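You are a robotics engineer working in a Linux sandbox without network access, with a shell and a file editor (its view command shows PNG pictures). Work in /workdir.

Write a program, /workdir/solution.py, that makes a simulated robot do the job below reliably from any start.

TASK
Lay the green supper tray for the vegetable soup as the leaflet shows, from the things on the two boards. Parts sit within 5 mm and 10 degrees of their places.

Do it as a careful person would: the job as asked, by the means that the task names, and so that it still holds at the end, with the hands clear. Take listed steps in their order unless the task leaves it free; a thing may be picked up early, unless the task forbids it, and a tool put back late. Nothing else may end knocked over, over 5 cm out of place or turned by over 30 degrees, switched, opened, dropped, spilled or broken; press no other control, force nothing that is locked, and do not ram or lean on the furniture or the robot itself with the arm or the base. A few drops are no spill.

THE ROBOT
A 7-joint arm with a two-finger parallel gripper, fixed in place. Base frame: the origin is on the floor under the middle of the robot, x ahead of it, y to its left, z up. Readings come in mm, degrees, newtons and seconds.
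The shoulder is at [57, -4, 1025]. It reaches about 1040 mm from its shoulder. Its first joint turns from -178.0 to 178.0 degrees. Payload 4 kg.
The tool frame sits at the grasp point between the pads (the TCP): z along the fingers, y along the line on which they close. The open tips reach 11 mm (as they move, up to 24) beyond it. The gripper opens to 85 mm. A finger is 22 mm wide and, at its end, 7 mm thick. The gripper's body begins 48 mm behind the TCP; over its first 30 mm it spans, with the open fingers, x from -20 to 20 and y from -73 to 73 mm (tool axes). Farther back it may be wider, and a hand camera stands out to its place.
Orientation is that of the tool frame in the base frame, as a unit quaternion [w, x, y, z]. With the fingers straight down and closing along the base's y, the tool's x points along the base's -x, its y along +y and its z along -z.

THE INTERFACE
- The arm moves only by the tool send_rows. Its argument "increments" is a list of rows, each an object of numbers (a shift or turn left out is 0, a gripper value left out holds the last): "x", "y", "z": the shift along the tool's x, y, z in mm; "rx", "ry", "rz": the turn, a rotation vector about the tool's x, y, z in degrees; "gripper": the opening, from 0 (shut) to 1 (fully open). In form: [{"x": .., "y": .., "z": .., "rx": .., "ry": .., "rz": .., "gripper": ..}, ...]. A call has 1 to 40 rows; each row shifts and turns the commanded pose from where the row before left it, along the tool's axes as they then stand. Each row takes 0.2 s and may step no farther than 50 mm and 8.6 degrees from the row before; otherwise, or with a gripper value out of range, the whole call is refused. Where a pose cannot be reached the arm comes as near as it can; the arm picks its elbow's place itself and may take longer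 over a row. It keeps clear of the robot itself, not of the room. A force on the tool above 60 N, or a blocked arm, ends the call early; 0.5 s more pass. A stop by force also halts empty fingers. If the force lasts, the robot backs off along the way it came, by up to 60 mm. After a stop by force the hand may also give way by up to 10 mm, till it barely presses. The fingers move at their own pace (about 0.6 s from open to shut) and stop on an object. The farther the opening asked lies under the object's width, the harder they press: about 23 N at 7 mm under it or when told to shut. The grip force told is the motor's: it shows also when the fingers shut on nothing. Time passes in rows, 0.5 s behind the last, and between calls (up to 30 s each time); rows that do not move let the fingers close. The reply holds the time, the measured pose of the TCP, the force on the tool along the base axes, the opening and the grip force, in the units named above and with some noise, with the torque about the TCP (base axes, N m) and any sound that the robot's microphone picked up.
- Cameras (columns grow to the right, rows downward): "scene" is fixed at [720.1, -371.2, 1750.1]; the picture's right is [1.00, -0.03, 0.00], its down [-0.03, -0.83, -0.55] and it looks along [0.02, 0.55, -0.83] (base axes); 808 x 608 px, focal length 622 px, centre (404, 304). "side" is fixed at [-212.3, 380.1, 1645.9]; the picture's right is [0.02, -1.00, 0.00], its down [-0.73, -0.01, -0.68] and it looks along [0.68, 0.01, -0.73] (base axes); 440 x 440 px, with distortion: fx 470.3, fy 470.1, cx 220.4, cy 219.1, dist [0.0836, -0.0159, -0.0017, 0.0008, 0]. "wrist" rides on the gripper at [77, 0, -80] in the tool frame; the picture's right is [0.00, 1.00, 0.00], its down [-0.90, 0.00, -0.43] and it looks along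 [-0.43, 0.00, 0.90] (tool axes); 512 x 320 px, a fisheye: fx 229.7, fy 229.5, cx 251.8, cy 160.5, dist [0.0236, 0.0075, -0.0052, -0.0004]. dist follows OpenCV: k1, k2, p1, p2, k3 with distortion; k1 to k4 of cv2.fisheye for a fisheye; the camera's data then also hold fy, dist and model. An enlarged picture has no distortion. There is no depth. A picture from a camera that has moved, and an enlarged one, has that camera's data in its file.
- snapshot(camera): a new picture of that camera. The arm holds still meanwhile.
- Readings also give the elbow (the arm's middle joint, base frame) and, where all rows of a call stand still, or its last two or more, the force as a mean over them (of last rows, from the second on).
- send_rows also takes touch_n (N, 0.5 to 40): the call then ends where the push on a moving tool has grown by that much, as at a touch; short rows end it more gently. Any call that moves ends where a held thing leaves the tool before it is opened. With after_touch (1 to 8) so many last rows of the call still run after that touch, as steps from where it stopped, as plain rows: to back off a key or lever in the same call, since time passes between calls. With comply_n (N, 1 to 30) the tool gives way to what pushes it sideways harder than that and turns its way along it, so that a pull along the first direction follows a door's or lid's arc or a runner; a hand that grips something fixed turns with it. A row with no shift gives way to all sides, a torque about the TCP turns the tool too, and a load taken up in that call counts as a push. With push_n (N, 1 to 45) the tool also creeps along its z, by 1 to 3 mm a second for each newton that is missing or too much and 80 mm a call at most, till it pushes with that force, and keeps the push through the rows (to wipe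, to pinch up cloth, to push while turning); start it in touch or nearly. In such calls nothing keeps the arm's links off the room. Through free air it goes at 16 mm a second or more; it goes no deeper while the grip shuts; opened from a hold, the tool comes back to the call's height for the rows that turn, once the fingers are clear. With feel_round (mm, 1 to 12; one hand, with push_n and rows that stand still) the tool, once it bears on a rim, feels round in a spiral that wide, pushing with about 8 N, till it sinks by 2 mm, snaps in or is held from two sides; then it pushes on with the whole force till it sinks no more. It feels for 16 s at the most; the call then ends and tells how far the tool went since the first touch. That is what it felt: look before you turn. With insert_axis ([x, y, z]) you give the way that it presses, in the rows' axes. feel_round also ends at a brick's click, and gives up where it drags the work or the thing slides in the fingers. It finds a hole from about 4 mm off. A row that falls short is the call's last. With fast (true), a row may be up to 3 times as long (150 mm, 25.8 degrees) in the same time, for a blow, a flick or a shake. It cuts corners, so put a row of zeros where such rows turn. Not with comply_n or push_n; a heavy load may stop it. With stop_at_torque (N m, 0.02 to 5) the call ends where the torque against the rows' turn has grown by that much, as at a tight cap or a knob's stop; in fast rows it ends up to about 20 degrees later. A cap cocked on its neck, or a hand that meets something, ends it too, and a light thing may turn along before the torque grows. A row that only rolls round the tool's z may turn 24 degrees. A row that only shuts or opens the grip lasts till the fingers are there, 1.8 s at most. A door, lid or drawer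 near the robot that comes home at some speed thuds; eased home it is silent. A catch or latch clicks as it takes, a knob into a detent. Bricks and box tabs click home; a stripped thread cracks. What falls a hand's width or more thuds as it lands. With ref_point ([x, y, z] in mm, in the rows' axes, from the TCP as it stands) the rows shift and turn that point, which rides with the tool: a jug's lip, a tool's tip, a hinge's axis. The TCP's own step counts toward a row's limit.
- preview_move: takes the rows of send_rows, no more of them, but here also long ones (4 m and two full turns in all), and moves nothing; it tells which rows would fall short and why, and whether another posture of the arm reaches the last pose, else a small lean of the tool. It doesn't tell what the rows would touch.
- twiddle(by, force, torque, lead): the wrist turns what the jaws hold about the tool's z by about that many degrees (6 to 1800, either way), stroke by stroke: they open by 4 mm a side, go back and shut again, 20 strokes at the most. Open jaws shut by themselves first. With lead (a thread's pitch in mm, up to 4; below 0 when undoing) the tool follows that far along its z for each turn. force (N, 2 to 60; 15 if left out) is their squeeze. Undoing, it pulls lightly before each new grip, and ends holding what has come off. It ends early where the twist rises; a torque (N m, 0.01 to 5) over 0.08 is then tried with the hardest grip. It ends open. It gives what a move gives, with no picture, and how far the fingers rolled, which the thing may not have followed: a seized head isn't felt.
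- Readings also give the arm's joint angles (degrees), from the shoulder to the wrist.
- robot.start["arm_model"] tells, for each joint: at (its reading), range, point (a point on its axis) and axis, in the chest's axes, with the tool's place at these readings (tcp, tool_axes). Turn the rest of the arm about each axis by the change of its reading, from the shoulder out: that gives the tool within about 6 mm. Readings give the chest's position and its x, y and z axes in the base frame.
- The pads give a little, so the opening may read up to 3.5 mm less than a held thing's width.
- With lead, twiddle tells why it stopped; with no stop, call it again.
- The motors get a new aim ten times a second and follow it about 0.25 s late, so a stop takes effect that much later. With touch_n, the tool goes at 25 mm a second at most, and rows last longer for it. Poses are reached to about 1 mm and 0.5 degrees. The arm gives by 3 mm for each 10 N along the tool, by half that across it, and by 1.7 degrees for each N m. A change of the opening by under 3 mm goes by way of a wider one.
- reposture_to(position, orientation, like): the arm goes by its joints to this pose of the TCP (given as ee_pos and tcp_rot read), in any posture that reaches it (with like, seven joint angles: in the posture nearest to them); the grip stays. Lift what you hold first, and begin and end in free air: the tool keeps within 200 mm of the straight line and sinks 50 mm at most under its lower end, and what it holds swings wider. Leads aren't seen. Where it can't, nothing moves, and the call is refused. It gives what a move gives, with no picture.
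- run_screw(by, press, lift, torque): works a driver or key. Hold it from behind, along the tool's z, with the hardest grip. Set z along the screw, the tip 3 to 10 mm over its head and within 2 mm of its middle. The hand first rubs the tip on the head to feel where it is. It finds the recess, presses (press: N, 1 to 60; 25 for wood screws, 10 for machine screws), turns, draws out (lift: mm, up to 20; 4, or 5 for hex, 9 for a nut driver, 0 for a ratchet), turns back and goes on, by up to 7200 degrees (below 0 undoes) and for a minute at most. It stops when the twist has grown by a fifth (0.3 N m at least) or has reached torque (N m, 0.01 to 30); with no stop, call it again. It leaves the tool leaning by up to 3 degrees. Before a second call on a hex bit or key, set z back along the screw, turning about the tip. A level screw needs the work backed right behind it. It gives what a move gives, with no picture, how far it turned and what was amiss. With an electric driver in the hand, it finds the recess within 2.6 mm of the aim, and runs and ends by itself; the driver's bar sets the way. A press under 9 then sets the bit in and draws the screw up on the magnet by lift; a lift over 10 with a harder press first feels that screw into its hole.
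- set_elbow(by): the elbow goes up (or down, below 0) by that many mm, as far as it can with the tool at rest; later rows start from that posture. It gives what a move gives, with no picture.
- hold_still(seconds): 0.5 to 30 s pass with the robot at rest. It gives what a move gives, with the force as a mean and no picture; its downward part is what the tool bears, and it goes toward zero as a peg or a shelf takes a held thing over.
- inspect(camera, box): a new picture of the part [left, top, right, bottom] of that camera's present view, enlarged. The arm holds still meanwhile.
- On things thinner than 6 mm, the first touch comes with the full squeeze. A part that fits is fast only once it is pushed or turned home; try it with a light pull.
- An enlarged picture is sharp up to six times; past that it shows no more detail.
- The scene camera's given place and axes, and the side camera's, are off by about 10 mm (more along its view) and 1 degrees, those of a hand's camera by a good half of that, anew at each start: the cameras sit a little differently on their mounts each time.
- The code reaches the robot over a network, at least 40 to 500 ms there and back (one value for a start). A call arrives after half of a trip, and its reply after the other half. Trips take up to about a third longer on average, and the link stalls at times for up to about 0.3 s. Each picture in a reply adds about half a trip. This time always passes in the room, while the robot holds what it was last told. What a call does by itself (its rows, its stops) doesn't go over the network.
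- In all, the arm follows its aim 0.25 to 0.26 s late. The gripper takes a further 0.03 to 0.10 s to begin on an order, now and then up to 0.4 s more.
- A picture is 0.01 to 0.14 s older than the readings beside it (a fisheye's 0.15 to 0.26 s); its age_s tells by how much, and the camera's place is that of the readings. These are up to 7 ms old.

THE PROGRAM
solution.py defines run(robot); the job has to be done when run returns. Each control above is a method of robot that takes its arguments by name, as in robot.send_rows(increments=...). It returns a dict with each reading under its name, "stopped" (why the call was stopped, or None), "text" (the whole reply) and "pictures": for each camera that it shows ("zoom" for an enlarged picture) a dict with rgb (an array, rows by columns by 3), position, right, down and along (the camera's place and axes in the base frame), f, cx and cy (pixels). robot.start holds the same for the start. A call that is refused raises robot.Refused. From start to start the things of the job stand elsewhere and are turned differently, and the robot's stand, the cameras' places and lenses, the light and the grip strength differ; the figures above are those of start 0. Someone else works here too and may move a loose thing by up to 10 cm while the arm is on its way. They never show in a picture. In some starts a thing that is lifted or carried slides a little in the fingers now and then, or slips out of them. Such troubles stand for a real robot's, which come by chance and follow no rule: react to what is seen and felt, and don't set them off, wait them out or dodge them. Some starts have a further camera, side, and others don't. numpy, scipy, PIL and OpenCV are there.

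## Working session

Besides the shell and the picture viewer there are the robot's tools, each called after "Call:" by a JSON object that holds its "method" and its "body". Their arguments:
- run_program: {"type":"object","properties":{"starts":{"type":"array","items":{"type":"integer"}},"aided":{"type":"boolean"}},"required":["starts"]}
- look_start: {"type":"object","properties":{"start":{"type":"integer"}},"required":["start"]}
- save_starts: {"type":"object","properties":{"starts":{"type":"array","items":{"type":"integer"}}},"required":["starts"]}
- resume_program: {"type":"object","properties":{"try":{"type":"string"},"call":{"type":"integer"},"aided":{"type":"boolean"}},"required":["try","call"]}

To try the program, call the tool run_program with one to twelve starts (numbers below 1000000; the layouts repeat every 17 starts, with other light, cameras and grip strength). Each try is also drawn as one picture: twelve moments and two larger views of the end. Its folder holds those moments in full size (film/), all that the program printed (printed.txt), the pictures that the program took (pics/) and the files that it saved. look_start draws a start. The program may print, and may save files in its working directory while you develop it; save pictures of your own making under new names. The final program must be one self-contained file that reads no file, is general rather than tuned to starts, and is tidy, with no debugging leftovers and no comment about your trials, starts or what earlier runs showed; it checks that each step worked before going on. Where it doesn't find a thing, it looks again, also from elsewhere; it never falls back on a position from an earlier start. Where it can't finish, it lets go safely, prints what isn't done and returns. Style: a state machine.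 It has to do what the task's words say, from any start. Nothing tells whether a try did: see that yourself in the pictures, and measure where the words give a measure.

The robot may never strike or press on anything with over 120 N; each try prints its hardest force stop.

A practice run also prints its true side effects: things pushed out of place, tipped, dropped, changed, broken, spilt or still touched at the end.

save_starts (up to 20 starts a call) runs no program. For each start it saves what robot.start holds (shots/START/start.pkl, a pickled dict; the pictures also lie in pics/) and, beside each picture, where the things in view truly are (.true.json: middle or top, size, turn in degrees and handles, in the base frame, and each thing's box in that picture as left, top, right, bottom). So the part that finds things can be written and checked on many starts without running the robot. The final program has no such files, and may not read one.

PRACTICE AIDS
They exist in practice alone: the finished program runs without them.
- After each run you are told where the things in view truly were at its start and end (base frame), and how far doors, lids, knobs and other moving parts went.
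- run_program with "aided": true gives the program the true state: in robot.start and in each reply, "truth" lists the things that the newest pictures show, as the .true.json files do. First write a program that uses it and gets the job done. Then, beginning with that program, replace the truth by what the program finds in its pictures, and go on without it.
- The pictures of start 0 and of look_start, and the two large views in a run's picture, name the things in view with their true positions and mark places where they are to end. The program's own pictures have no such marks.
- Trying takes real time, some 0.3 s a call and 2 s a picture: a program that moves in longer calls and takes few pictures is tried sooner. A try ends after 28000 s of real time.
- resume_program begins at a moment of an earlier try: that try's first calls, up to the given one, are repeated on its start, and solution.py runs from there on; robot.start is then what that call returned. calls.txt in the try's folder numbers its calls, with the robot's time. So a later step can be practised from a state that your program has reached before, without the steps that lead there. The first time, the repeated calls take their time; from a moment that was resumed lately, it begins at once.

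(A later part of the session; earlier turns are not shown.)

```bash
cd /workdir; cat src/c_arm.py src/e_picture.py; cat dev/hooks.py
```

```text
# ---------------------------------------------------------------- the arm

SHOULDER = np.array([60.0, 0.0, 1025.0])
UPPER_ARM, FOREARM, WRIST_TO_TCP = 420.8, 314.4, 309.5
ROW_TIME, MAX_ROWS = 0.2, 40


def hand_angles(tool):
    """The hand's heading, counted on from the arm's own bearing, and its lean as a rotation vector."""
    lean = swing(-UP, tool[:3, 2])
    arm = bearing(apply(tool, (0, 0, -WRIST_TO_TCP)) - SHOULDER)
    return arm + wrap(yaw(lean.T @ tool) - arm), rotation_vector(lean), arm


def between(a, b, shares):
    """Poses on the straight way from a to b; the hand never turns through the wrist's end stop."""
    (heading_a, lean_a, _), (heading_b, lean_b, _) = hand_angles(a), hand_angles(b)
    return [shift(*(a[:3, 3] * (1 - s) + b[:3, 3] * s)) @ turn(*(lean_a * (1 - s) + lean_b * s))
            @ downward(heading_a * (1 - s) + heading_b * s) for s in shares]


def reach_margin(tool):
    """How far a pose is from the arm's limits, in mm or degrees; below 0 it is out of reach."""
    wrist = apply(tool, (0, 0, -WRIST_TO_TCP)) - SHOULDER
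    span = np.linalg.norm(wrist)
    if not 300 < span < 722:
        return min(span - 300, 722 - span)
    drop = np.degrees(np.arccos((FOREARM ** 2 + span ** 2 - UPPER_ARM ** 2) / (2 * FOREARM * span)))
    forearm = apply(turn(*(unit(np.cross(UP, wrist)) * drop)), wrist)
    heading, _, arm = hand_angles(tool)
    return min(722 - span, 2 * (110 - angle_between(forearm, tool[:3, 2])), 150 - abs(heading - arm))


def eased(leg, speed):
    """Row poses along a list of poses, that begin and end gently; speed is the top speed."""
    times = np.cumsum([0] + [max(distance(a, b) / speed, np.linalg.norm(rotation_vector(inverse(a) @ b)) / 36)
                             for a, b in zip(leg, leg[1:])])
    if times[-1] < 1e-4:
        return []
    count = int(np.ceil(1.6 * times[-1] / ROW_TIME)) + 1
    wanted = times[-1] * (1 - np.cos(np.pi * np.arange(1, count) / count)) / 2
    marks = np.interp(wanted, times, np.arange(len(leg)))
    return [between(leg[int(mark)], leg[int(mark) + 1], [mark % 1])[0] for mark in marks] + [leg[-1]]


def rows_through(start, poses):
    rows = []
    for pose in poses:
        step = inverse(start) @ pose
        values = np.round([*step[:3, 3], *rotation_vector(step)], 4).tolist()
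        rows.append(dict(zip(('x', 'y', 'z', 'rx', 'ry', 'rz'), values)))
        start = pose
    return rows


class Setback(Exception):
    """A step has not worked."""


class Arm:
    """Moves the tool to poses in the base frame and keeps the newest readings."""

    def __init__(self, robot):
        self.robot = robot
        self.read(robot.start)
        self.aim = self.tool.copy()

    def read(self, reply):
        w, x, y, z = reply['tcp_rot']
        self.tool = shift(*reply['ee_pos'])
        self.tool[:3, :3] = Rotation.from_quat([x, y, z, w]).as_matrix()
        self.gap = reply['finger_gap']
        self.squeeze = reply['grasp_force']
        self.force = np.array(reply['contact_force'])
        self.joints = reply['joint angles']
        self.stopped = reply['stopped'] or ('the arm fell short' if 'out of reach' in reply['text'] else None)

    def send(self, poses, openings=None, **options):
        """One row to each pose. Tells whether all rows ran."""
        for first in range(0, len(poses), MAX_ROWS):
            part = poses[first:first + MAX_ROWS]
            rows = rows_through(self.aim, part)
            for row, opening in zip(rows, [] if openings is None else openings[first:]):
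                row['gripper'] = float(np.clip(opening / FULL_OPENING, 0, 1))
            self.read(self.robot.send_rows(increments=rows, **options))
            self.aim = part[-1]
            if self.stopped or distance(self.aim, self.tool) > 12:
                self.aim = self.tool.copy()
                return False
        return True

    def follow(self, legs, speed):
        """Along each leg, a list of poses, and to rest."""
        return self.send([pose for leg in legs for pose in eased(leg, speed)] + [legs[-1][-1]] * 2)

    def move(self, *goals, speed=220.0):
        """Straight from goal to goal, through free air."""
        return self.follow([between(a, b, np.linspace(0, 1, 9)) for a, b in zip([self.aim, *goals], goals)], speed)

    def travel(self, legs, speed=220.0):
        if not self.follow(legs, speed):
            raise Setback(self.stopped or 'the arm fell short')

    def settle(self, goal):
        """Takes out what a move has left between the measured pose and the goal, sideways above all."""
        for _ in range(3):
            off = (goal[:3, 3] - self.tool[:3, 3]) * [1, 1, 0.4]
            if np.linalg.norm(off) < 0.6 and np.linalg.norm(rotation_vector(inverse(goal) @ self.tool)) < 0.6:
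                break
            self.aim = self.tool.copy()
            self.travel([[self.aim, goal]], speed=80)
        self.aim = self.tool.copy()

    def feel(self, goal, step, force):
        """Straight to the goal in short rows. Tells whether it got there untouched."""
        count = max(1, int(np.ceil(distance(self.aim, goal) / step)))
        return self.send(between(self.aim, goal, np.arange(1, count + 1) / count), touch_n=force)

    def open_to(self, opening):
        return self.send([self.aim], [opening])

    def can_follow(self, goals):
        """Whether the arm, from its present posture, reaches all along the way through the goals."""
        poses = [self.aim]
        for goal in goals:
            count = 1 + int(abs(hand_angles(goal)[0] - hand_angles(poses[-1])[0]) // 45)
            poses += between(poses[-1], goal, np.arange(1, count + 1) / count)
        return 'would fall short' not in self.robot.preview_move(increments=rows_through(self.aim, poses[1:]))['text']

    def reposture(self, goal):
        """Goes to a high pose by the joints, with the elbow up and the wrist unwound; else by the straight way."""
        heading, _, arm = hand_angles(goal)
        x, y, z, w = Rotation.from_matrix(goal[:3, :3]).as_quat().tolist()
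        try:
            self.read(self.robot.reposture_to(position=goal[:3, 3].tolist(), orientation=[w, x, y, z],
                                              like=[arm, 25, 0, 85, 0, 55, heading - arm]))
            self.aim = self.tool.copy()
        except self.robot.Refused:
            self.move(goal)

    @property
    def askew(self):
        """Whether the elbow has drifted far to one side, or the wrist is bent backwards."""
        return abs(self.joints[2]) > 40 or abs(self.joints[4]) > 90 or self.joints[5] < 0


# ---------------------------------------------------------------- pictures

# Brightness, redness and yellowness of each colour, and how widely each of the three varies.
COLOURS = {
    'almond': ((-0.55, 0.08, 0.62), (0.35, 0.06, 0.18)), 'beech': ((-0.6, 0.21, 0.34), (0.4, 0.05, 0.07)),
    'black': ((-1.4, 0.02, 0.06), (0.45, 0.08, 0.1)), 'cream': ((-0.3, 0.02, 0.11), (0.35, 0.04, 0.06)),
    'green': ((-0.6, -0.36, 0.13), (0.6, 0.15, 0.08)), 'navy': ((-1.3, -0.08, -0.15), (0.4, 0.1, 0.16)),
    'olive': ((-1.2, -0.2, 0.5), (0.4, 0.15, 0.28)), 'purple': ((-1.3, 0.42, -0.28), (0.4, 0.13, 0.2)),
    'red': ((-0.95, 0.48, 0.33), (0.4, 0.1, 0.1)), 'steel': ((-0.5, 0.02, 0.1), (0.45, 0.04, 0.06)),
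    'toast': ((-0.7, 0.28, 0.63), (0.7, 0.07, 0.13)), 'walnut': ((-1.15, 0.25, 0.21), (0.4, 0.07, 0.08)),
    'white': ((-0.15, 0.02, 0.09), (0.45, 0.05, 0.07)), 'yellow': ((-0.55, 0.19, 0.97), (0.4, 0.05, 0.22)),
}
TONE_AXES = np.array([[1 / 3, 1 / 3, 1 / 3], [1, -1, 0], [0, 1, -1]])
CHANCE = 0.35    # how well a shape matches where there is no such thing
DIRECTIONS = 8


def sample(image, pixels):
    """The image's values at pixel positions, zero outside it."""
    flat = pixels.reshape(-1, 2).astype(np.float32)
    grid = np.resize(flat, (len(flat) // 1000 + 1, 1000, 2))
    values = cv2.remap(image, grid, None, cv2.INTER_LINEAR).reshape(-1, *image.shape[2:])
    return values[:len(flat)].reshape(*pixels.shape[:-1], *image.shape[2:])


def camera_pose(data):
    pose = np.eye(4)
    pose[:3] = np.column_stack([data['right'], data['down'], data['along'], data['position']])
    return pose


class Picture:
    """An enlarged picture, which is free of distortion, with the hand as it stood."""

    def __init__(self, data, opening=None):
        self.rgb = data['rgb']
        self.given = self.pose = camera_pose(data)
        self.focal, self.centre = data['f'], np.array([data['cx'], data['cy']]) - 0.5
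        self.hand = None
        if opening is not None:
            self.hand = Thing('hand', hand_shape(round(opening)), self.given @ inverse(CAMERA_IN_TOOL))
        self.white = np.full(3, 200.0)
        self.maps = {}

    @property
    def eye(self):
        return self.pose[:3, 3]

    def project(self, points):
        local = (points - self.eye) @ self.pose[:3, :3]
        return self.centre + self.focal * local[..., :2] / np.maximum(local[..., 2:], 1.0)

    def scale(self, points):
        """Pixels for each mm at the points."""
        return self.focal / np.maximum((points - self.eye) @ self.pose[:3, 2], 1.0)

    def rays(self, pixels):
        """In the camera's own axes."""
        return np.column_stack([(pixels - self.centre) / self.focal, np.ones(len(pixels))])

    def shows(self, pixels):
        return ((pixels > 3) & (pixels < np.array(self.rgb.shape[1::-1]) - 4)).all(-1)

    def cover(self, things):
        """A mask of the pixels that none of the things hides."""
        mask = np.ones(self.rgb.shape[:2], np.uint8)
        for thing in things:
            for solid in thing.shape.solids:
                corners = apply(thing.pose, solid.corners)
                if ((corners - self.eye) @ self.pose[:3, 2]).min() > 15:
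                    cv2.fillConvexPoly(mask, cv2.convexHull(self.project(corners).round().astype(np.int32)), 0)
        return mask

    @cached_property
    def free(self):
        return cv2.erode(self.cover([self.hand] if self.hand else []), np.ones((7, 7)))

    def light(self, blur):
        """The picture against the cloth's white."""
        return cv2.GaussianBlur((self.rgb / self.white).astype(np.float32), None, blur) + 0.05

    @cached_property
    def tones(self):
        """Logarithmic brightness, redness and yellowness."""
        return cv2.transform(np.log(self.light(0.8)), TONE_AXES)

    @cached_property
    def slopes(self):
        """The products xx, xy and yy of the tones' gradients."""
        sharp, mean = self.light(0.8), self.light(6)
        x, y = (cv2.transform(cv2.Sobel(sharp, -1, *order, scale=1 / 8) / mean, TONE_AXES * [[1], [1.8], [1.3]])
                for order in ((1, 0), (0, 1)))
        return np.dstack([(x * x).sum(2), (x * y).sum(2), (y * y).sum(2)])

    def colour_map(self, colour):
        """How much better than chance each pixel matches a colour."""
        if colour not in self.maps:
            self.maps[colour] = (colour_match(self.tones, colour) - CHANCE) * self.free
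        return self.maps[colour]

    def edge_map(self, direction, slack):
        """How much better than chance an edge of that direction shows within so many pixels."""
        if (direction, slack) not in self.maps:
            strength = edge_match(edge_contrast(self.slopes, direction * np.pi / DIRECTIONS)).astype(np.float32)
            near = cv2.dilate(strength, cv2.getStructuringElement(cv2.MORPH_ELLIPSE, (2 * slack + 1,) * 2))
            self.maps[direction, slack] = (cv2.GaussianBlur(near, None, slack / 2) - CHANCE) * self.free
        return self.maps[direction, slack]


def colour_match(tones, colour):
    middle, spread = np.float32(COLOURS[colour])
    return 1 / (1 + ((((tones - middle) / spread) ** 2).sum(-1) / 4) ** 2)


def edge_contrast(slopes, angle):
    """The squared gradient across an edge that runs at this angle, less that along it."""
    xx, xy, yy = np.moveaxis(slopes, -1, 0)
    along = xx * np.cos(angle) ** 2 + xy * np.sin(2 * angle) + yy * np.sin(angle) ** 2
    return np.maximum(xx + yy - 5 * along, 0)


def edge_match(contrast):
    return contrast / (contrast + 0.03 ** 2)


def white_of(pictures):
    """The colour of the cloth's ground, which is the commonest bright and nearly grey one."""
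    pixels = np.vstack([picture.rgb[::4, ::4][picture.free[::4, ::4] > 0] for picture in pictures]) + 1.0
    pixels, white = pixels[pixels.max(1) < 254], np.ones(3)
    for spread in (0.3, 0.12, 0.08):
        grey = pixels[np.ptp(np.log(pixels / white), axis=1) < spread]
        white = np.median(grey[grey.sum(1) >= np.median(grey.sum(1))], axis=0)
    return white


def peak_offset(before, peak, after):
    """Where the parabola through three samples has its top."""
    return 0.5 * (before - after) / np.minimum(before - 2 * peak + after, -1e-9)


def cloth_matches(pictures, table, reach):
    """Pairs of rays, from two pictures each, to the same spot of the tablecloth's print."""
    half, size = 20, 1300
    origin = np.append(np.mean([picture.eye[:2] for picture in pictures], axis=0) - size / 2, table)
    ground = origin + np.dstack([*np.meshgrid(np.arange(size), np.arange(size)), np.zeros((size, size))])
    plans = []
    for picture in pictures:
        pixels = picture.project(ground).astype(np.float32)
        sharp = cv2.remap(picture.free, pixels, None, cv2.INTER_NEAREST) & (picture.scale(ground) > 0.45)
        plans.append((cv2.remap(picture.tones[..., 1].copy(), pixels, None, cv2.INTER_CUBIC),
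                      cv2.erode(sharp, np.ones((2 * half, 2 * half)))))
    matches = []
    for a, (plan, usable) in enumerate(plans):
        spots = cv2.goodFeaturesToTrack(plan, 250, 0.05, 20, mask=usable, blockSize=11)
        for (x, y), b in product([] if spots is None else spots[:, 0].astype(int), range(a + 1, len(plans))):
            wide = half + reach
            if not (plans[b][1][y, x] and wide <= min(x, y) and max(x, y) < size - wide):
                continue
            likeness = cv2.matchTemplate(plans[b][0][y - wide:y + wide + 1, x - wide:x + wide + 1],
                                         plan[y - half:y + half + 1, x - half:x + half + 1], cv2.TM_CCOEFF_NORMED)
            _, best, _, (i, j) = cv2.minMaxLoc(likeness)
            if best > 0.85 and 0 < min(i, j) and max(i, j) < 2 * reach:
                moved = (i - reach + peak_offset(*likeness[j, i - 1:i + 2]),
                         j - reach + peak_offset(*likeness[j - 1:j + 2, i]), 0)
                matches.append([[k, *pictures[k].rays(pictures[k].project(spot[None]))[0]]
                                for k, spot in ((a, ground[y, x]), (b, ground[y, x] + moved))])
    return np.array(matches).reshape(-1, 2, 4)


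def calibrate(pictures, table):
    """How the hand camera sits on its mount and how high the table is; None if the pictures don't tell."""
    def mount(values):
        return shift(*values[:3]) @ turn(*values[3:6])

    def misfit(values):
        poses = np.array([picture.given @ mount(values) for picture in pictures])[matches[..., 0].astype(int)]
        rays = np.einsum('mkij,mkj->mki', poses[..., :3, :3], matches[..., 1:])
        spots = poses[..., :2, 3] + rays[..., :2] * ((values[6] - poses[..., 2, 3]) / rays[..., 2])[..., None]
        return (spots[:, 0] - spots[:, 1]).ravel()

    values = np.array([0, 0, 0, 0, 0, 0, table], float)
    for reach, tolerance in ((25, 2.0), (3, 0.4)):
        matches = cloth_matches(pictures, values[6], reach)
        if len(matches) < 60:
            return None
        values = least_squares(misfit, values, loss='cauchy', f_scale=tolerance).x
        for picture in pictures:
            picture.pose = picture.given @ mount(values)
    return (mount(values), float(values[6])) if np.median(np.abs(misfit(values))) < 0.7 else None


# ---- DEV HOOKS
import pickle, time, traceback
NAMES={'cruet block':'cruet block','salt pot':'salt pot','pepper pot':'pepper pot','olive oil cruet':'olive oil cruet','almond oil cruet':'almond oil cruet','yellow saucer':'saucer','yellow bowl':'bowl','toast rack':'toast rack','yellow spoon':'spoon','green supper tray':'tray'}
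DEV=dict(pics=[],lines=[],truth=[],t=0,job=None,state='',trace=[])
def dlog(*a): DEV['lines'].append(f"{DEV['t']:6.1f} "+' '.join(str(x) for x in a))
def terr(th):
    c=[t for t in DEV['truth'] if NAMES.get(t['name'])==th.name or (t['name']=='toast half' and th.shape is TOAST)]
    if not c: return ''
    mid=apply(th.pose,(0,0,{'spoon':11,'saucer':10,'tray':8}.get(th.shape.kind,th.shape.height/2))); t=min(c,key=lambda t:np.linalg.norm(mid-t['centre']))
    return f"ERR {(mid-t['centre']).round(1)} tilt {th.lean:.0f}/{t['tilt']}"+(f" yaw {wrap(yaw(th.pose)-t['yaw']+(90 if th.shape.kind=='rack' else 0),180):.1f}" if th.turns else '')
def wrapf(owner,name,after):
    f=owner[name] if isinstance(owner,dict) else getattr(owner,name)
    def g(*a,**k):
        t=time.process_time(); r=f(*a,**k); after(r,time.process_time()-t,*a,**k); return r
    if isinstance(owner,dict): owner[name]=g
    else: setattr(owner,name,g)
def _read(r,dt,arm,reply):
    DEV['t']=reply['time']; DEV['truth']=reply.get('truth') or DEV['truth']
    DEV['trace'].append((reply['time'],DEV['state'],arm.tool.copy(),arm.gap,arm.squeeze,arm.force,arm.joints,reply.get('truth')))
    extra=[l for l in reply['text'].split('\n') if not l.startswith(('time','ee_pos','tcp_rot','contact_f','moment','finger_gap','grasp_f','joint','elbow','chest','stopped in row','mean force'))]
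    if extra or reply['stopped']: dlog('   !!',(reply['stopped'] or '')[:70],str(extra)[:200],reply['ee_pos'],reply['contact_force'])
wrapf(Arm,'read',_read)
def _pic(p,dt,w,*a):
    DEV['pics'].append(dict(t=DEV['t'],state=DEV['state'],jpg=cv2.imencode('.jpg',p.rgb,[1,95,cv2.IMWRITE_JPEG_SAMPLING_FACTOR,cv2.IMWRITE_JPEG_SAMPLING_FACTOR_444])[1],given=p.given,f=p.focal,c=p.centre,gap=w.arm.gap,tool=w.arm.tool.copy(),mount=w.mount,white=w.white,truth=DEV['truth'],table=w.world.table,
        things=[(t.name,t.pose.copy()) for t in w.world.supports+w.world.others(None)])); dlog('   pic',len(DEV['pics'])-1)
wrapf(Watcher,'picture',_pic)
def _m(tag):
    def f(m,dt,th,pics,*a,**k):
        if tag!='track' or not any(fr.name in('search','tumble') for fr in traceback.extract_stack()):
            dlog(f"   {tag} {th.name} n{len(pics)} {m.edges:.2f}/{m.colour:.2f}/{m.sight:.1f}",'' if m.good else 'NOTGOOD',f"at {m.thing.middle.round(1)} lean {m.thing.lean:.0f}"+(f" moved {np.linalg.norm(m.thing.middle-th.middle):.1f}" if tag=='track' else ''),terr(m.thing),f'{dt:.1f}s')
    return f
wrapf(globals(),'search',_m('search')); wrapf(globals(),'track',_m('track')); wrapf(globals(),'tumble',_m('tumble'))
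wrapf(globals(),'calibrate',lambda r,dt,*a:dlog('   calibrate',None if r is None else (r[0][:3,3].round(1),rotation_vector(r[0]).round(2),round(r[1],1))))
wrapf(Arm,'can_follow',lambda r,dt,*a:r or dlog('   CANNOT FOLLOW'))
wrapf(Arm,'reposture',lambda r,dt,a,g:dlog('   reposture',np.round(a.joints)))
wrapf(Watcher,'doubtful',lambda r,dt,w,th,p:r and dlog('   DOUBT',th.name))
def _state(name):
    f=getattr(Job,name)
    def g(self):
        DEV['state']=f"{self.part.name if self.part else ''} {name}"; a=self.arm; x=''
        if name=='reach':
            p=self.plan; x=f"score {p.score:.1f} w{p.grasp.width} pick {hand_angles(self.part.pose@p.grasp.tool)[0]:.0f} {hand_angles(self.part.pose@p.grasp.tool)[1].round()} place {hand_angles(p.goal@p.twist@p.grasp.tool)[0]:.0f}"+(f" ASIDE {apply(p.goal,self.part.shape.middle).round()} up {p.goal[2,:3].round(1)}" if p.aside else '')
        if name=='release': x=f"seat err {(a.tool[:3,3]-self.seat()[:3,3]).round(1)} F {a.force}"
        if name=='release': DEV['out']=unit((a.tool[:3,3]-self.goal[:3,3])*[1,1,0]) if self.plan.grasp.width<5 else unit(a.tool[:3,0]*[1,1,0])
        if name=='next_step' and self.part and self.part.name in LEAFLET:
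            o=DEV.get('out',UP); d=self.part.pose[:3,3]-self.world.place_of(self.part)[:3,3]; m=self.world.misplacement(self.part)
            if m[0]<100: x=f"misplaced {np.round(m,1)} out/side {d@o:.1f} {d@np.cross(UP,o):.1f} {terr(self.part)} TRAY {terr(self.world.tray)}"
        if name=='reach' and not DEV.get('resumed'):
            w=self.world; st=dict(call=DEV['rows'],table=w.table,tray=w.tray.pose,boards=[b.pose for b in w.boards],ribs=[b.pose for b in w.ribs],parts={n:t.pose for n,t in w.parts.items()},mount=self.watcher.mount,white=self.watcher.white,lens={k:self.watcher.lens[k] for k in('cx','cy','f')},laid=set(self.laid),aim=a.aim)
            if self.part.name not in DEV['states']: DEV['states'][self.part.name]=st; x+=f" call {DEV['rows']}"
        if name not in('next_step','locate') or x: dlog(DEV['state'],f'gap {a.gap} sq {a.squeeze}',x)
        try: return f(self)
        except (Setback,self.robot.Refused) as e: dlog('SETBACK',e); raise
    setattr(Job,name,g)
for _n in 'survey next_step look locate check look_at_base choose_grasp reach grip carry set_down release review recover put_back give_up withdraw'.split(): _state(_n)
class Proxy:
    def __init__(s,r): s.r=r; s.n=0
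    def __getattr__(s,k):
        v=getattr(s.r,k)
        if k in('start','Refused'): return v
        def f(**a):
            s.n+=1
            if k=='send_rows': DEV['rows']=s.n
            r=v(**a)
            if k=='send_rows': DEV['cmd'].append((DEV['state'],a,{q:r[q] for q in('time','ee_pos','tcp_rot','stopped','text')}))
            if k=='reposture_to': DEV['cmd'].append((DEV['state'],a,{q:r[q] for q in('time','ee_pos','tcp_rot','stopped','text')}))
            return r
        return f
OPT=%DROPS%
import os
OPT.update(OPT.get('s'+os.getcwd().split('start')[-1],{}))
def run(robot):
    DEV['states']={}; DEV['cmd']=[]; robot=Proxy(robot)
    if 'resume' in OPT:
        st=pickle.load(open(f"/workdir/runs/{OPT['resume'][0]}/states.pkl",'rb'))[OPT['resume'][1]]; DEV['resumed']=1
        robot.start.setdefault('pictures',{})['wrist']=st['lens']
        job=Job(robot); w=job.world; w.table=st['table']; w.tray=Thing('tray',TRAY,st['tray']); w.boards=[Thing('board',BOARD,p) for p in st['boards']]; w.ribs=[Thing('ribs',RIBS,p) for p in st['ribs']]
        w.parts={n:Thing(n,SHAPES[n],p) for n,p in st['parts'].items()}; job.watcher.mount,job.watcher.white,job.laid=st['mount'],st['white'],st['laid']; job.arm.aim=st['aim']
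        job.survey=job.next_step
    else: job=Job(robot)
    _ns=job.next_step; shove=dict(OPT.get('shove',{})); orig=dict(LEAFLET)
    for n,(du,dv,_) in shove.items(): LEAFLET[n]=('tray',shift(du,dv)@LEAFLET[n][1])
    def ns():
        for n,(_,_,last) in list(shove.items()):
            if last in job.laid: LEAFLET[n]=orig[n]; del shove[n]; dlog('INJECTED SHOVE',n)
        r=_ns()
        return job.withdraw if 'until' in OPT and r==job.look and list(LEAFLET).index(job.todo[0])>list(LEAFLET).index(OPT['until']) else r
    job.next_step=ns
    if 'resume' in OPT: job.survey=ns
    try: job.run()
    finally:
        if job.world.tray and len(job.world.parts)==12: dlog('FINAL',[(n[:6],*np.round(job.world.misplacement(job.world.parts[n]),1).tolist()) for n in LEAFLET])
        print('t',DEV['t'],'cpu',round(time.process_time()),'MB',__import__('resource').getrusage(0).ru_maxrss//1024,'relaid',[n for n,k in job.layings.items() if k>1],'staged',dict(job.stagings))
        open('log.txt','w').write('\n'.join(DEV['lines'])+'\n'); pickle.dump(DEV['pics'],open('pics.pkl','wb')); pickle.dump(DEV['trace'],open('trace.pkl','wb')); pickle.dump(DEV['cmd'],open('cmd.pkl','wb')); pickle.dump(DEV['states'],open('states.pkl','wb'))
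wrapf(Relief,'carrying_route',lambda r,dt,rel,s,g,h,l:dlog('   route',[(*apply(p,l.mean(0))[:2].round().astype(int).tolist(),int(apply(p,l)[:,2].min()-730)) for p in r[1][::max(1,len(r[1])//7)]],f'{dt:.1f}s'))

# injected drops, for practising the recovery
DROPS=OPT
_carry_to=Job.carry_to; _dropped=Counter()
def carry_to(self,goal):
    n=self.part.name; arm=self.arm
    if _dropped[n]>=DROPS.get(self.part.shape.kind,0) or not DEV['state'].endswith('carry') or distance(arm.aim,goal)<60: return _carry_to(self,goal)
    _dropped[n]+=1; rng=np.random.default_rng(int(DEV['t']*1000)+OPT.get('seed',0))
    legs=Relief(self.world,without=self.part).carrying_route(arm.aim,goal,hand_shape(round(arm.gap)).points,apply(self.held,self.part.shape.points))
    P=[p for leg in legs for p in eased(leg,120)]; d=np.cumsum([1.5]+[1.5+distance(a,b) for a,b in zip(P,P[1:])]); k=max(2,min(len(P)-3,int(np.searchsorted(d,rng.uniform(*OPT.get('at',(.05,.98)))*d[-1]))))
    if 'over' in OPT: k=int(np.argmin([np.linalg.norm((apply(p@self.held,self.part.shape.middle)-self.world.parts[OPT['over']].middle)[:2]) for p in P]))+OPT.get('late',0)
    arm.send(P[:k-2]) if k>40 else None
    Q=P[k-2 if k>40 else 0:k+2]; o=arm.gap+(14 if self.plan.grasp.width<5 else 7)
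    rows=rows_through(arm.aim,Q); rows[-3]['gripper']=o/85
    arm.read(self.robot.send_rows(increments=rows)); arm.aim=Q[-1]
    dlog('   INJECTED DROP',apply(Q[-2]@self.held,self.part.shape.middle).round(),'height',int(apply(Q[-2]@self.held,self.part.shape.points)[:,2].min()-730))
    arm.move(shift(z=30)@arm.aim); arm.squeeze=0
    self.check_hold()
Job.carry_to=carry_to
```

```bash
cd /workdir; cat dev/lib.py | head -60; cat dev/show.py | head -50; grep -n "salt pot\|SHOVE" runs/025_start130/log.txt | tail -30 | cut -c1-220
```

```text
import glob as _g
for _f in sorted(_g.glob('/workdir/src/[a-z]_*.py')): exec(compile(open(_f).read(),_f,'exec'))
_s=open('/workdir/dev/aided_job.py').read(); exec(_s[:_s.index('def view_pose')])
from dev.data import *
import time
CAL=pickle.load(open('/workdir/dev/calib.pkl','rb'))
def full_pose(t,shape):
    return true_pose(t,shape)
def dataset(r):
    """yields (entry, picture, dict of true things)"""
    L=load(r); w,m,z=CAL[r]; world=world_from([t for e in L[:5] for t in e['truth']][::-1] if 0 else pickle.load(open(f"/workdir/shots/{int(r.split('start')[1])%17}/start.pkl",'rb')) and __import__('json').load(open(f"/workdir/shots/{int(r.split('start')[1])%17}/pics/000_scene.true.json"))['things'])
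    for e in L:
        if e['tag']=='scene': continue
        p=Picture(e['pic'],e['gap']); p.pose=p.given@m; p.white=w
        absorb(world,e['truth']); yield e,p,world
def overlay(p,things,others=(),crop=None,up=1):
    im=cv2.resize(p.rgb,None,fx=up,fy=up,interpolation=cv2.INTER_CUBIC)
    for th in things:
        E=Edges(th,p,[o for o in others if o.name!=th.name],2.0); q=E.weights(0,E.tolerance).max(1) if len(E.points) else []
        for (x,y),s in zip((p.project(E.points)+.5)*up-.5,q): cv2.circle(im,(int(x*8),int(y*8)),8,(int(255*(1-s)),int(255*s),255*(s<.3).item()),-1,cv2.LINE_AA,3)
    if crop is not None:
        c=(p.project(crop.middle)*up).astype(int); h=int(crop.shape.radius*1.25*p.scale(crop.middle)*up)
        im=cv2.getRectSubPix(im,(2*h,2*h),tuple(map(float,c)))
    return im
FLAT=(5,5,0,0,0,5)
def run_pics(run):
    out=[]
    for e in pickle.load(open(run+'/pics.pkl','rb')):
        g=e['given']; p=Picture(dict(rgb=cv2.imdecode(e['jpg'],1),right=g[:3,0],down=g[:3,1],along=g[:3,2],position=g[:3,3],f=e['f'],cx=e['c'][0]+.5,cy=e['c'][1]+.5),e['gap'])
        p.pose=g@e['mount']; p.white=e['white']; p.e=e; out.append(p)
    return out
from dev.lib import *
# show RUN index...: pictures with the believed things drawn in
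def world_of(e):
    w=World(e['table'])
    for n,p in e['things']:
        if n=='board': w.boards.append(Thing(n,BOARD,p))
        elif n=='tray': w.tray=Thing(n,TRAY,p)
        else: w.parts[n]=Thing(n,SHAPES[n],p)
    return w
if __name__=='__main__':
    P=run_pics(sys.argv[1]); ims=[]
    for i in sys.argv[2:]:
        p=P[int(i)]; w=world_of(p.e); o=w.others(None); im=overlay(p,o,o) if not i.startswith('+') else p.rgb.copy()
        cv2.putText(im,f"{i} {p.e['t']:.0f}",(4,18),0,.6,(0,0,255),2); ims.append(im)
    sheet(ims,cols=min(3,len(ims)),S=480)
228: 584.4    track salt pot n1 0.85/0.94/1.0  at [574.4 367.4 769.5] lean 0 moved 0.0 ERR [ 0.4 -0.6 -0.5] tilt 0/0 0.4s
229: 584.4 salt pot next_step gap 85.1 sq 0.1 misplaced [1.2 0. ] out/side 0.7 -0.9 ERR [ 0.4 -0.6 -0.5] tilt 0/0 TRAY ERR [ 0.5 -0.8  0.3] tilt 0/0 yaw -0.4
230: 584.4 salt pot choose_grasp gap 85.1 sq 0.1 
232: 584.4 salt pot recover gap 85.1 sq 0.1 
233: 584.4 salt pot look gap 85.1 sq 0.1 
235: 588.9    track salt pot n1 0.85/0.94/1.0  at [574.5 367.4 769.5] lean 0 moved 0.0 ERR [ 0.5 -0.6 -0.5] tilt 0/0 0.4s
236: 588.9 salt pot next_step gap 85.1 sq 0.1 misplaced [1.2 0. ] out/side 0.7 -0.9 ERR [ 0.5 -0.6 -0.5] tilt 0/0 TRAY ERR [ 0.5 -0.8  0.3] tilt 0/0 yaw -0.4
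237: 588.9 salt pot choose_grasp gap 85.1 sq 0.1 
239: 588.9 salt pot recover gap 85.1 sq 0.1 
240: 588.9 salt pot look gap 85.1 sq 0.1 
242: 593.1    track salt pot n1 0.85/0.93/1.0  at [574.5 367.4 769.5] lean 0 moved 0.0 ERR [ 0.5 -0.6 -0.5] tilt 0/0 0.3s
243: 593.1 salt pot next_step gap 85.1 sq 0.1 misplaced [1.2 0. ] out/side 0.7 -0.9 ERR [ 0.5 -0.6 -0.5] tilt 0/0 TRAY ERR [ 0.5 -0.8  0.3] tilt 0/0 yaw -0.4
244: 593.1 salt pot choose_grasp gap 85.1 sq 0.1 
246: 593.1 salt pot recover gap 85.1 sq 0.1 
247: 593.1 salt pot look gap 85.1 sq 0.1 
249: 597.0    track salt pot n1 0.85/0.94/1.0  at [574.4 367.4 769.5] lean 0 moved 0.0 ERR [ 0.4 -0.6 -0.5] tilt 0/0 0.3s
250: 597.0 salt pot next_step gap 85.1 sq 0.0 misplaced [1.2 0. ] out/side 0.7 -0.9 ERR [ 0.4 -0.6 -0.5] tilt 0/0 TRAY ERR [ 0.5 -0.8  0.3] tilt 0/0 yaw -0.4
251: 597.0 salt pot choose_grasp gap 85.1 sq 0.0 
253: 597.0 salt pot recover gap 85.1 sq 0.0 
254: 597.0 salt pot look gap 85.1 sq 0.0 
256: 601.4    track salt pot n1 0.84/0.94/1.0  at [574.5 367.4 769.5] lean 0 moved 0.0 ERR [ 0.5 -0.6 -0.5] tilt 0/0 0.4s
257: 601.4 salt pot next_step gap 85.1 sq 0.1 misplaced [1.2 0. ] out/side 0.8 -0.9 ERR [ 0.5 -0.6 -0.5] tilt 0/0 TRAY ERR [ 0.5 -0.8  0.3] tilt 0/0 yaw -0.4
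258: 601.4 salt pot choose_grasp gap 85.1 sq 0.1 
260: 601.4 salt pot recover gap 85.1 sq 0.1 
261: 601.4 salt pot look gap 85.1 sq 0.1 
263: 605.8    track salt pot n1 0.84/0.94/1.0  at [574.4 367.4 769.5] lean 0 moved 0.0 ERR [ 0.4 -0.6 -0.5] tilt 0/0 0.3s
264: 605.8 salt pot next_step gap 85.1 sq 0.0 misplaced [1.2 0. ] out/side 0.7 -0.9 ERR [ 0.4 -0.6 -0.5] tilt 0/0 TRAY ERR [ 0.5 -0.8  0.3] tilt 0/0 yaw -0.4
265: 605.8 salt pot choose_grasp gap 85.1 sq 0.0 
267: 605.8 salt pot give_up gap 85.1 sq 0.0 
268: 605.8 salt pot withdraw gap 85.1 sq 0.0 
```

```bash
cd /workdir; grep -n "SHOVE" runs/025_start132/log.txt; sed -n '/INJECTED SHOVE/,$p' runs/025_start132/log.txt | grep -v "pic [0-9]*$" | head -90 | cut -c1-200
```

```text
232: 681.0 INJECTED SHOVE saucer
 681.0 INJECTED SHOVE saucer
 681.0 bowl next_step gap 85.5 sq 0.0 misplaced [1.7 0. ] out/side -1.3 1.1 ERR [ 0.7 -0.7 -0.5] tilt 0/0 TRAY ERR [ 0.6 -0.6 -0.2] tilt 0/0 yaw -0.1
 681.0 bowl choose_grasp gap 85.5 sq 0.0 
 681.0 bowl reach gap 85.5 sq 0.0 score 31.8 w4 pick 19 [8. 3. 0.] place 60 ASIDE [290. 607. 766.] up [0. 0. 1.]
 692.1    track bowl n1 0.93/0.76/0.9  at [467.7 327.7 764.5] lean 0 moved 0.4 ERR [ 0.7 -0.3 -0.5] tilt 0/0 0.4s
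 697.6 bowl grip gap 17.9 sq 0.1 
 697.6    track bowl n1 0.91/0.72/0.8  at [467.9 327.9 764.5] lean 0 moved 0.5 ERR [ 0.9 -0.1 -0.5] tilt 0/0 0.5s
 701.0    track bowl n1 0.87/0.76/0.7  at [469.  326.5 792. ] lean 0 moved 0.9 ERR [ 0.   0.5 -1. ] tilt 0/0 0.5s
 701.0 bowl carry gap 4.5 sq 40.4 
 701.0    route [(468, 328, 40), (449, 363, 40), (432, 400, 40), (417, 438, 35), (402, 476, 37), (385, 513, 28), (363, 546, 28), (334, 576, 28), (299, 601, 30)] 0.3s
 708.7    track bowl n1 0.89/0.78/0.7  at [292.1 607.5 789.3] lean 0 moved 0.7 ERR [ 0.1 -0.5 -1.7] tilt 0/0 0.5s
 708.7 bowl set_down gap 4.5 sq 39.6 
 718.2    !! stopped in row 7: the force on the tool changed by as much as was aske [] [334.4, 581.3, 801.4] [-0.7, 0.3, -1.6]
 718.2 bowl release gap 4.5 sq 39.8 seat err [ 0.5 -0.1  0.2] F [-0.7  0.3 -1.6]
 721.7 bowl look gap 18.0 sq 0.1 
 726.4    track bowl n1 0.91/0.82/1.0  at [292.  606.9 765.8] lean 0 moved 2.0 ERR [-0.  -0.1 -0.2] tilt 0/0 0.5s
 726.4 saucer look gap 85.3 sq 0.0 
 732.2    track saucer n1 0.95/0.55/1.0  at [467.4 326.4 741.8] lean 0 moved 0.4 ERR [ 0.4 -0.6 -1. ] tilt 0/0 0.4s
 732.2 saucer next_step gap 85.3 sq 0.1 misplaced [31.  0.] out/side 28.9 -11.2 ERR [ 0.4 -0.6 -1. ] tilt 0/0 TRAY ERR [ 0.6 -0.6 -0.2] tilt 0/0 yaw -0.1
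 732.2 saucer choose_grasp gap 85.3 sq 0.1 
 732.2 saucer reach gap 85.3 sq 0.1 score 31.9 w4 pick 4 [50.  3.  0.] place 4
 741.2    track saucer n1 0.71/0.07/0.8 NOTGOOD at [467.3 327.  741.8] lean 0 moved 0.6 ERR [ 0.3  0.  -1. ] tilt 0/0 0.4s
 741.2    search saucer n1 0.71/0.07/0.8 NOTGOOD at [467.3 327.1 741.8] lean 0 ERR [ 0.3  0.1 -1. ] tilt 0/0 0.6s
 741.2 SETBACK it is no longer where it was
 741.2 saucer recover gap 16.5 sq 0.1 
 741.2 saucer look gap 16.5 sq 0.1 
 749.5    reposture [ 32.  16. -10.  98.   4.  55.  -8.]
 754.4    track saucer n1 0.94/0.51/1.0  at [467.4 326.4 741.8] lean 0 moved 0.1 ERR [ 0.4 -0.6 -1. ] tilt 0/0 0.4s
 754.4 saucer next_step gap 85.0 sq 0.1 misplaced [31.  0.] out/side 29.0 -11.2 ERR [ 0.4 -0.6 -1. ] tilt 0/0 TRAY ERR [ 0.6 -0.6 -0.2] tilt 0/0 yaw -0.1
 754.4 saucer choose_grasp gap 85.0 sq 0.1 
 754.4 saucer reach gap 85.0 sq 0.1 score 31.8 w4 pick 79 [-10. -49.   0.] place 79
 763.1    track saucer n1 0.87/0.27/0.8  at [469.6 325.5 741.8] lean 0 moved 2.4 ERR [ 2.6 -1.5 -1. ] tilt 0/0 0.4s
 773.0 saucer grip gap 17.0 sq 0.0 
 773.0    track saucer n1 0.76/0.05/0.9 NOTGOOD at [470.9 325.8 741.8] lean 0 moved 3.3 ERR [ 3.9 -1.2 -1. ] tilt 0/0 0.4s
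 773.0    search saucer n1 0.76/0.05/0.9 NOTGOOD at [471.  325.9 741.8] lean 0 ERR [ 4.  -1.1 -1. ] tilt 0/0 0.6s
 773.0 SETBACK it is no longer where it was
 773.0 saucer recover gap 17.0 sq 0.0 
 777.4 saucer look gap 17.0 sq 0.1 
 784.6    track saucer n1 0.95/0.63/1.0  at [467.7 326.2 741.8] lean 0 moved 0.2 ERR [ 0.7 -0.8 -1. ] tilt 0/0 0.4s
 784.6 saucer next_step gap 84.7 sq 0.1 misplaced [31.4  0. ] out/side 29.3 -11.2 ERR [ 0.7 -0.8 -1. ] tilt 0/0 TRAY ERR [ 0.6 -0.6 -0.2] tilt 0/0 yaw -0.1
 784.6 saucer choose_grasp gap 84.7 sq 0.1 
 784.6 saucer reach gap 84.7 sq 0.1 score 31.5 w4 pick 19 [47. 16.  0.] place 19
 792.5    track saucer n1 0.61/0.13/0.8 NOTGOOD at [466.7 328.  741.8] lean 0 moved 2.0 ERR [-0.3  1.  -1. ] tilt 0/0 0.5s
 792.5    search saucer n1 0.61/0.13/0.8 NOTGOOD at [466.8 328.  741.8] lean 0 ERR [-0.2  1.  -1. ] tilt 0/0 0.7s
 792.5 SETBACK it is no longer where it was
 792.5 saucer recover gap 17.2 sq 0.0 
 792.5 saucer look gap 17.2 sq 0.0 
 800.3    track saucer n1 0.96/0.57/1.0  at [467.5 326.2 741.8] lean 0 moved 0.3 ERR [ 0.5 -0.8 -1. ] tilt 0/0 0.4s
 800.3 saucer next_step gap 85.4 sq 0.0 misplaced [31.2  0. ] out/side 29.1 -11.3 ERR [ 0.5 -0.8 -1. ] tilt 0/0 TRAY ERR [ 0.6 -0.6 -0.2] tilt 0/0 yaw -0.1
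 800.3 saucer choose_grasp gap 85.4 sq 0.0 
 800.3 saucer reach gap 85.4 sq 0.0 score 31.2 w4 pick 94 [  3. -50.   0.] place 94
 809.7    track saucer n1 0.81/0.25/0.8  at [469.2 326.4 741.8] lean 0 moved 1.8 ERR [ 2.2 -0.6 -1. ] tilt 0/0 0.5s
 821.2 saucer grip gap 17.1 sq 0.0 
 821.2    track saucer n1 0.61/0.15/0.9 NOTGOOD at [470.8 326.1 741.8] lean 0 moved 3.1 ERR [ 3.8 -0.9 -1. ] tilt 0/0 0.5s
 821.2    search saucer n1 0.59/0.15/0.9 NOTGOOD at [470.7 324.9 741.8] lean 0 ERR [ 3.7 -2.1 -1. ] tilt 0/0 0.7s
 821.2 SETBACK it is no longer where it was
 821.2 saucer recover gap 17.1 sq 0.0 
 826.0 saucer look gap 17.1 sq 0.0 
 838.5    reposture [33. 16. -9. 98.  4. 55. -8.]
 842.8    track saucer n1 0.95/0.54/1.0  at [467.6 326.3 741.8] lean 0 moved 0.1 ERR [ 0.6 -0.7 -1. ] tilt 0/0 0.6s
 842.8 saucer next_step gap 85.1 sq 0.0 misplaced [31.2  0. ] out/side 29.1 -11.2 ERR [ 0.6 -0.7 -1. ] tilt 0/0 TRAY ERR [ 0.6 -0.6 -0.2] tilt 0/0 yaw -0.1
 842.8 saucer choose_grasp gap 85.1 sq 0.0 
 842.8 saucer reach gap 85.1 sq 0.0 score 31.1 w4 pick 34 [41. 28.  0.] place 34
 851.2    track saucer n1 0.72/0.40/0.8  at [466.  327.6 741.8] lean 0 moved 2.1 ERR [-1.   0.6 -1. ] tilt 0/0 0.6s
 851.2    search saucer n1 0.75/0.40/0.8  at [465.9 327.6 741.8] lean 0 ERR [-1.1  0.6 -1. ] tilt 0/0 0.8s
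 857.9 saucer grip gap 17.1 sq 0.0 
 857.9    track saucer n1 0.62/0.31/0.9  at [466.1 327.8 741.8] lean 0 moved 1.8 ERR [-0.9  0.8 -1. ] tilt 0/0 0.5s
 857.9    search saucer n1 0.65/0.31/0.9  at [465.9 327.8 741.8] lean 0 ERR [-1.1  0.8 -1. ] tilt 0/0 0.7s
 862.2    track saucer n1 0.89/0.05/0.8 NOTGOOD at [466.5 326.  766.1] lean 8 moved 2.2 ERR [-0.6 -0.9  0.3] tilt 8/8 0.7s
 862.2    track saucer n1 0.92/0.04/0.8 NOTGOOD at [465.9 326.9 765.8] lean 8 moved 1.3 ERR [-1.2 -0.  -0. ] tilt 8/8 0.2s
 862.2 SETBACK it is not to be seen in the hand
 862.2 saucer recover gap 3.7 sq 38.8 
 864.2 saucer carry gap 3.7 sq 38.9 
 864.2    route [(467, 327, 23), (465, 330, 30), (462, 333, 30), (460, 336, 31), (457, 339, 31), (455, 342, 31), (453, 345, 31), (450, 348, 32), (448, 351, 32)] 0.1s
 867.2    track saucer n1 0.80/0.14/0.8 NOTGOOD at [449.1 348.8 775.1] lean 9 moved 2.7 ERR [ 0.  -1.1  0.3] tilt 9/9 0.6s
 867.2    track saucer n1 0.88/0.11/0.8 NOTGOOD at [448.6 349.4 775. ] lean 9 moved 2.0 ERR [-0.5 -0.4  0.2] tilt 9/9 0.2s
 867.2 SETBACK it is not to be seen in the hand
 867.2 saucer recover gap 3.7 sq 38.1 
 869.7 saucer put_back gap 3.7 sq 38.6 
 869.7    route [(448, 351, 50), (450, 348, 50), (452, 345, 35), (455, 342, 31), (457, 339, 31), (459, 336, 30), (462, 333, 29), (464, 330, 29), (466, 327, 26)] 0.1s
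 876.7    !! stopped in row 20: the force on the tool changed by as much as was ask [] [504.0, 270.9, 772.1] [1.0, 0.3, -0.4]
 883.4 saucer look_at_base gap 19.7 sq 0.1 
 901.8    track tray n3 0.92/0.89/2.6  at [530.7 319.6 737.2] lean 0 moved 0.2 ERR [ 0.7 -0.4 -0.2] tilt 0/0 yaw -0.1 1.5s
 901.8 saucer look gap 85.2 sq 0.0 
 911.0    reposture [ 32.  16. -10.  98.   5.  54.  -9.]
 914.6    track saucer n1 0.83/0.62/1.0  at [467.1 327.3 740.7] lean 0 moved 1.1 ERR [ 0.1 -0.7 -2.1] tilt 0/0 0.4s
 914.6 saucer next_step gap 85.2 sq 0.0 misplaced [30.3  0.2] out/side 28.3 -10.8 ERR [ 0.1 -0.7 -2.1] tilt 0/0 TRAY ERR [ 0.7 -0.4 -0.2] tilt 0/0 yaw -0.1
 914.6 saucer choose_grasp gap 85.2 sq 0.0 
 914.6 saucer reach gap 85.2 sq 0.0 score 31.1 w4 pick 34 [41. 28.  0.] place 34
 922.4    track saucer n1 0.69/0.13/0.8 NOTGOOD at [464.2 330.  740.7] lean 0 moved 3.9 ERR [-2.8  2.  -2.1] tilt 0/0 0.3s
```

```bash
cd /workdir; python -m dev.show runs/025_start132 +77 +80 +82 +85 +79 82
```

```text
(no output)
```

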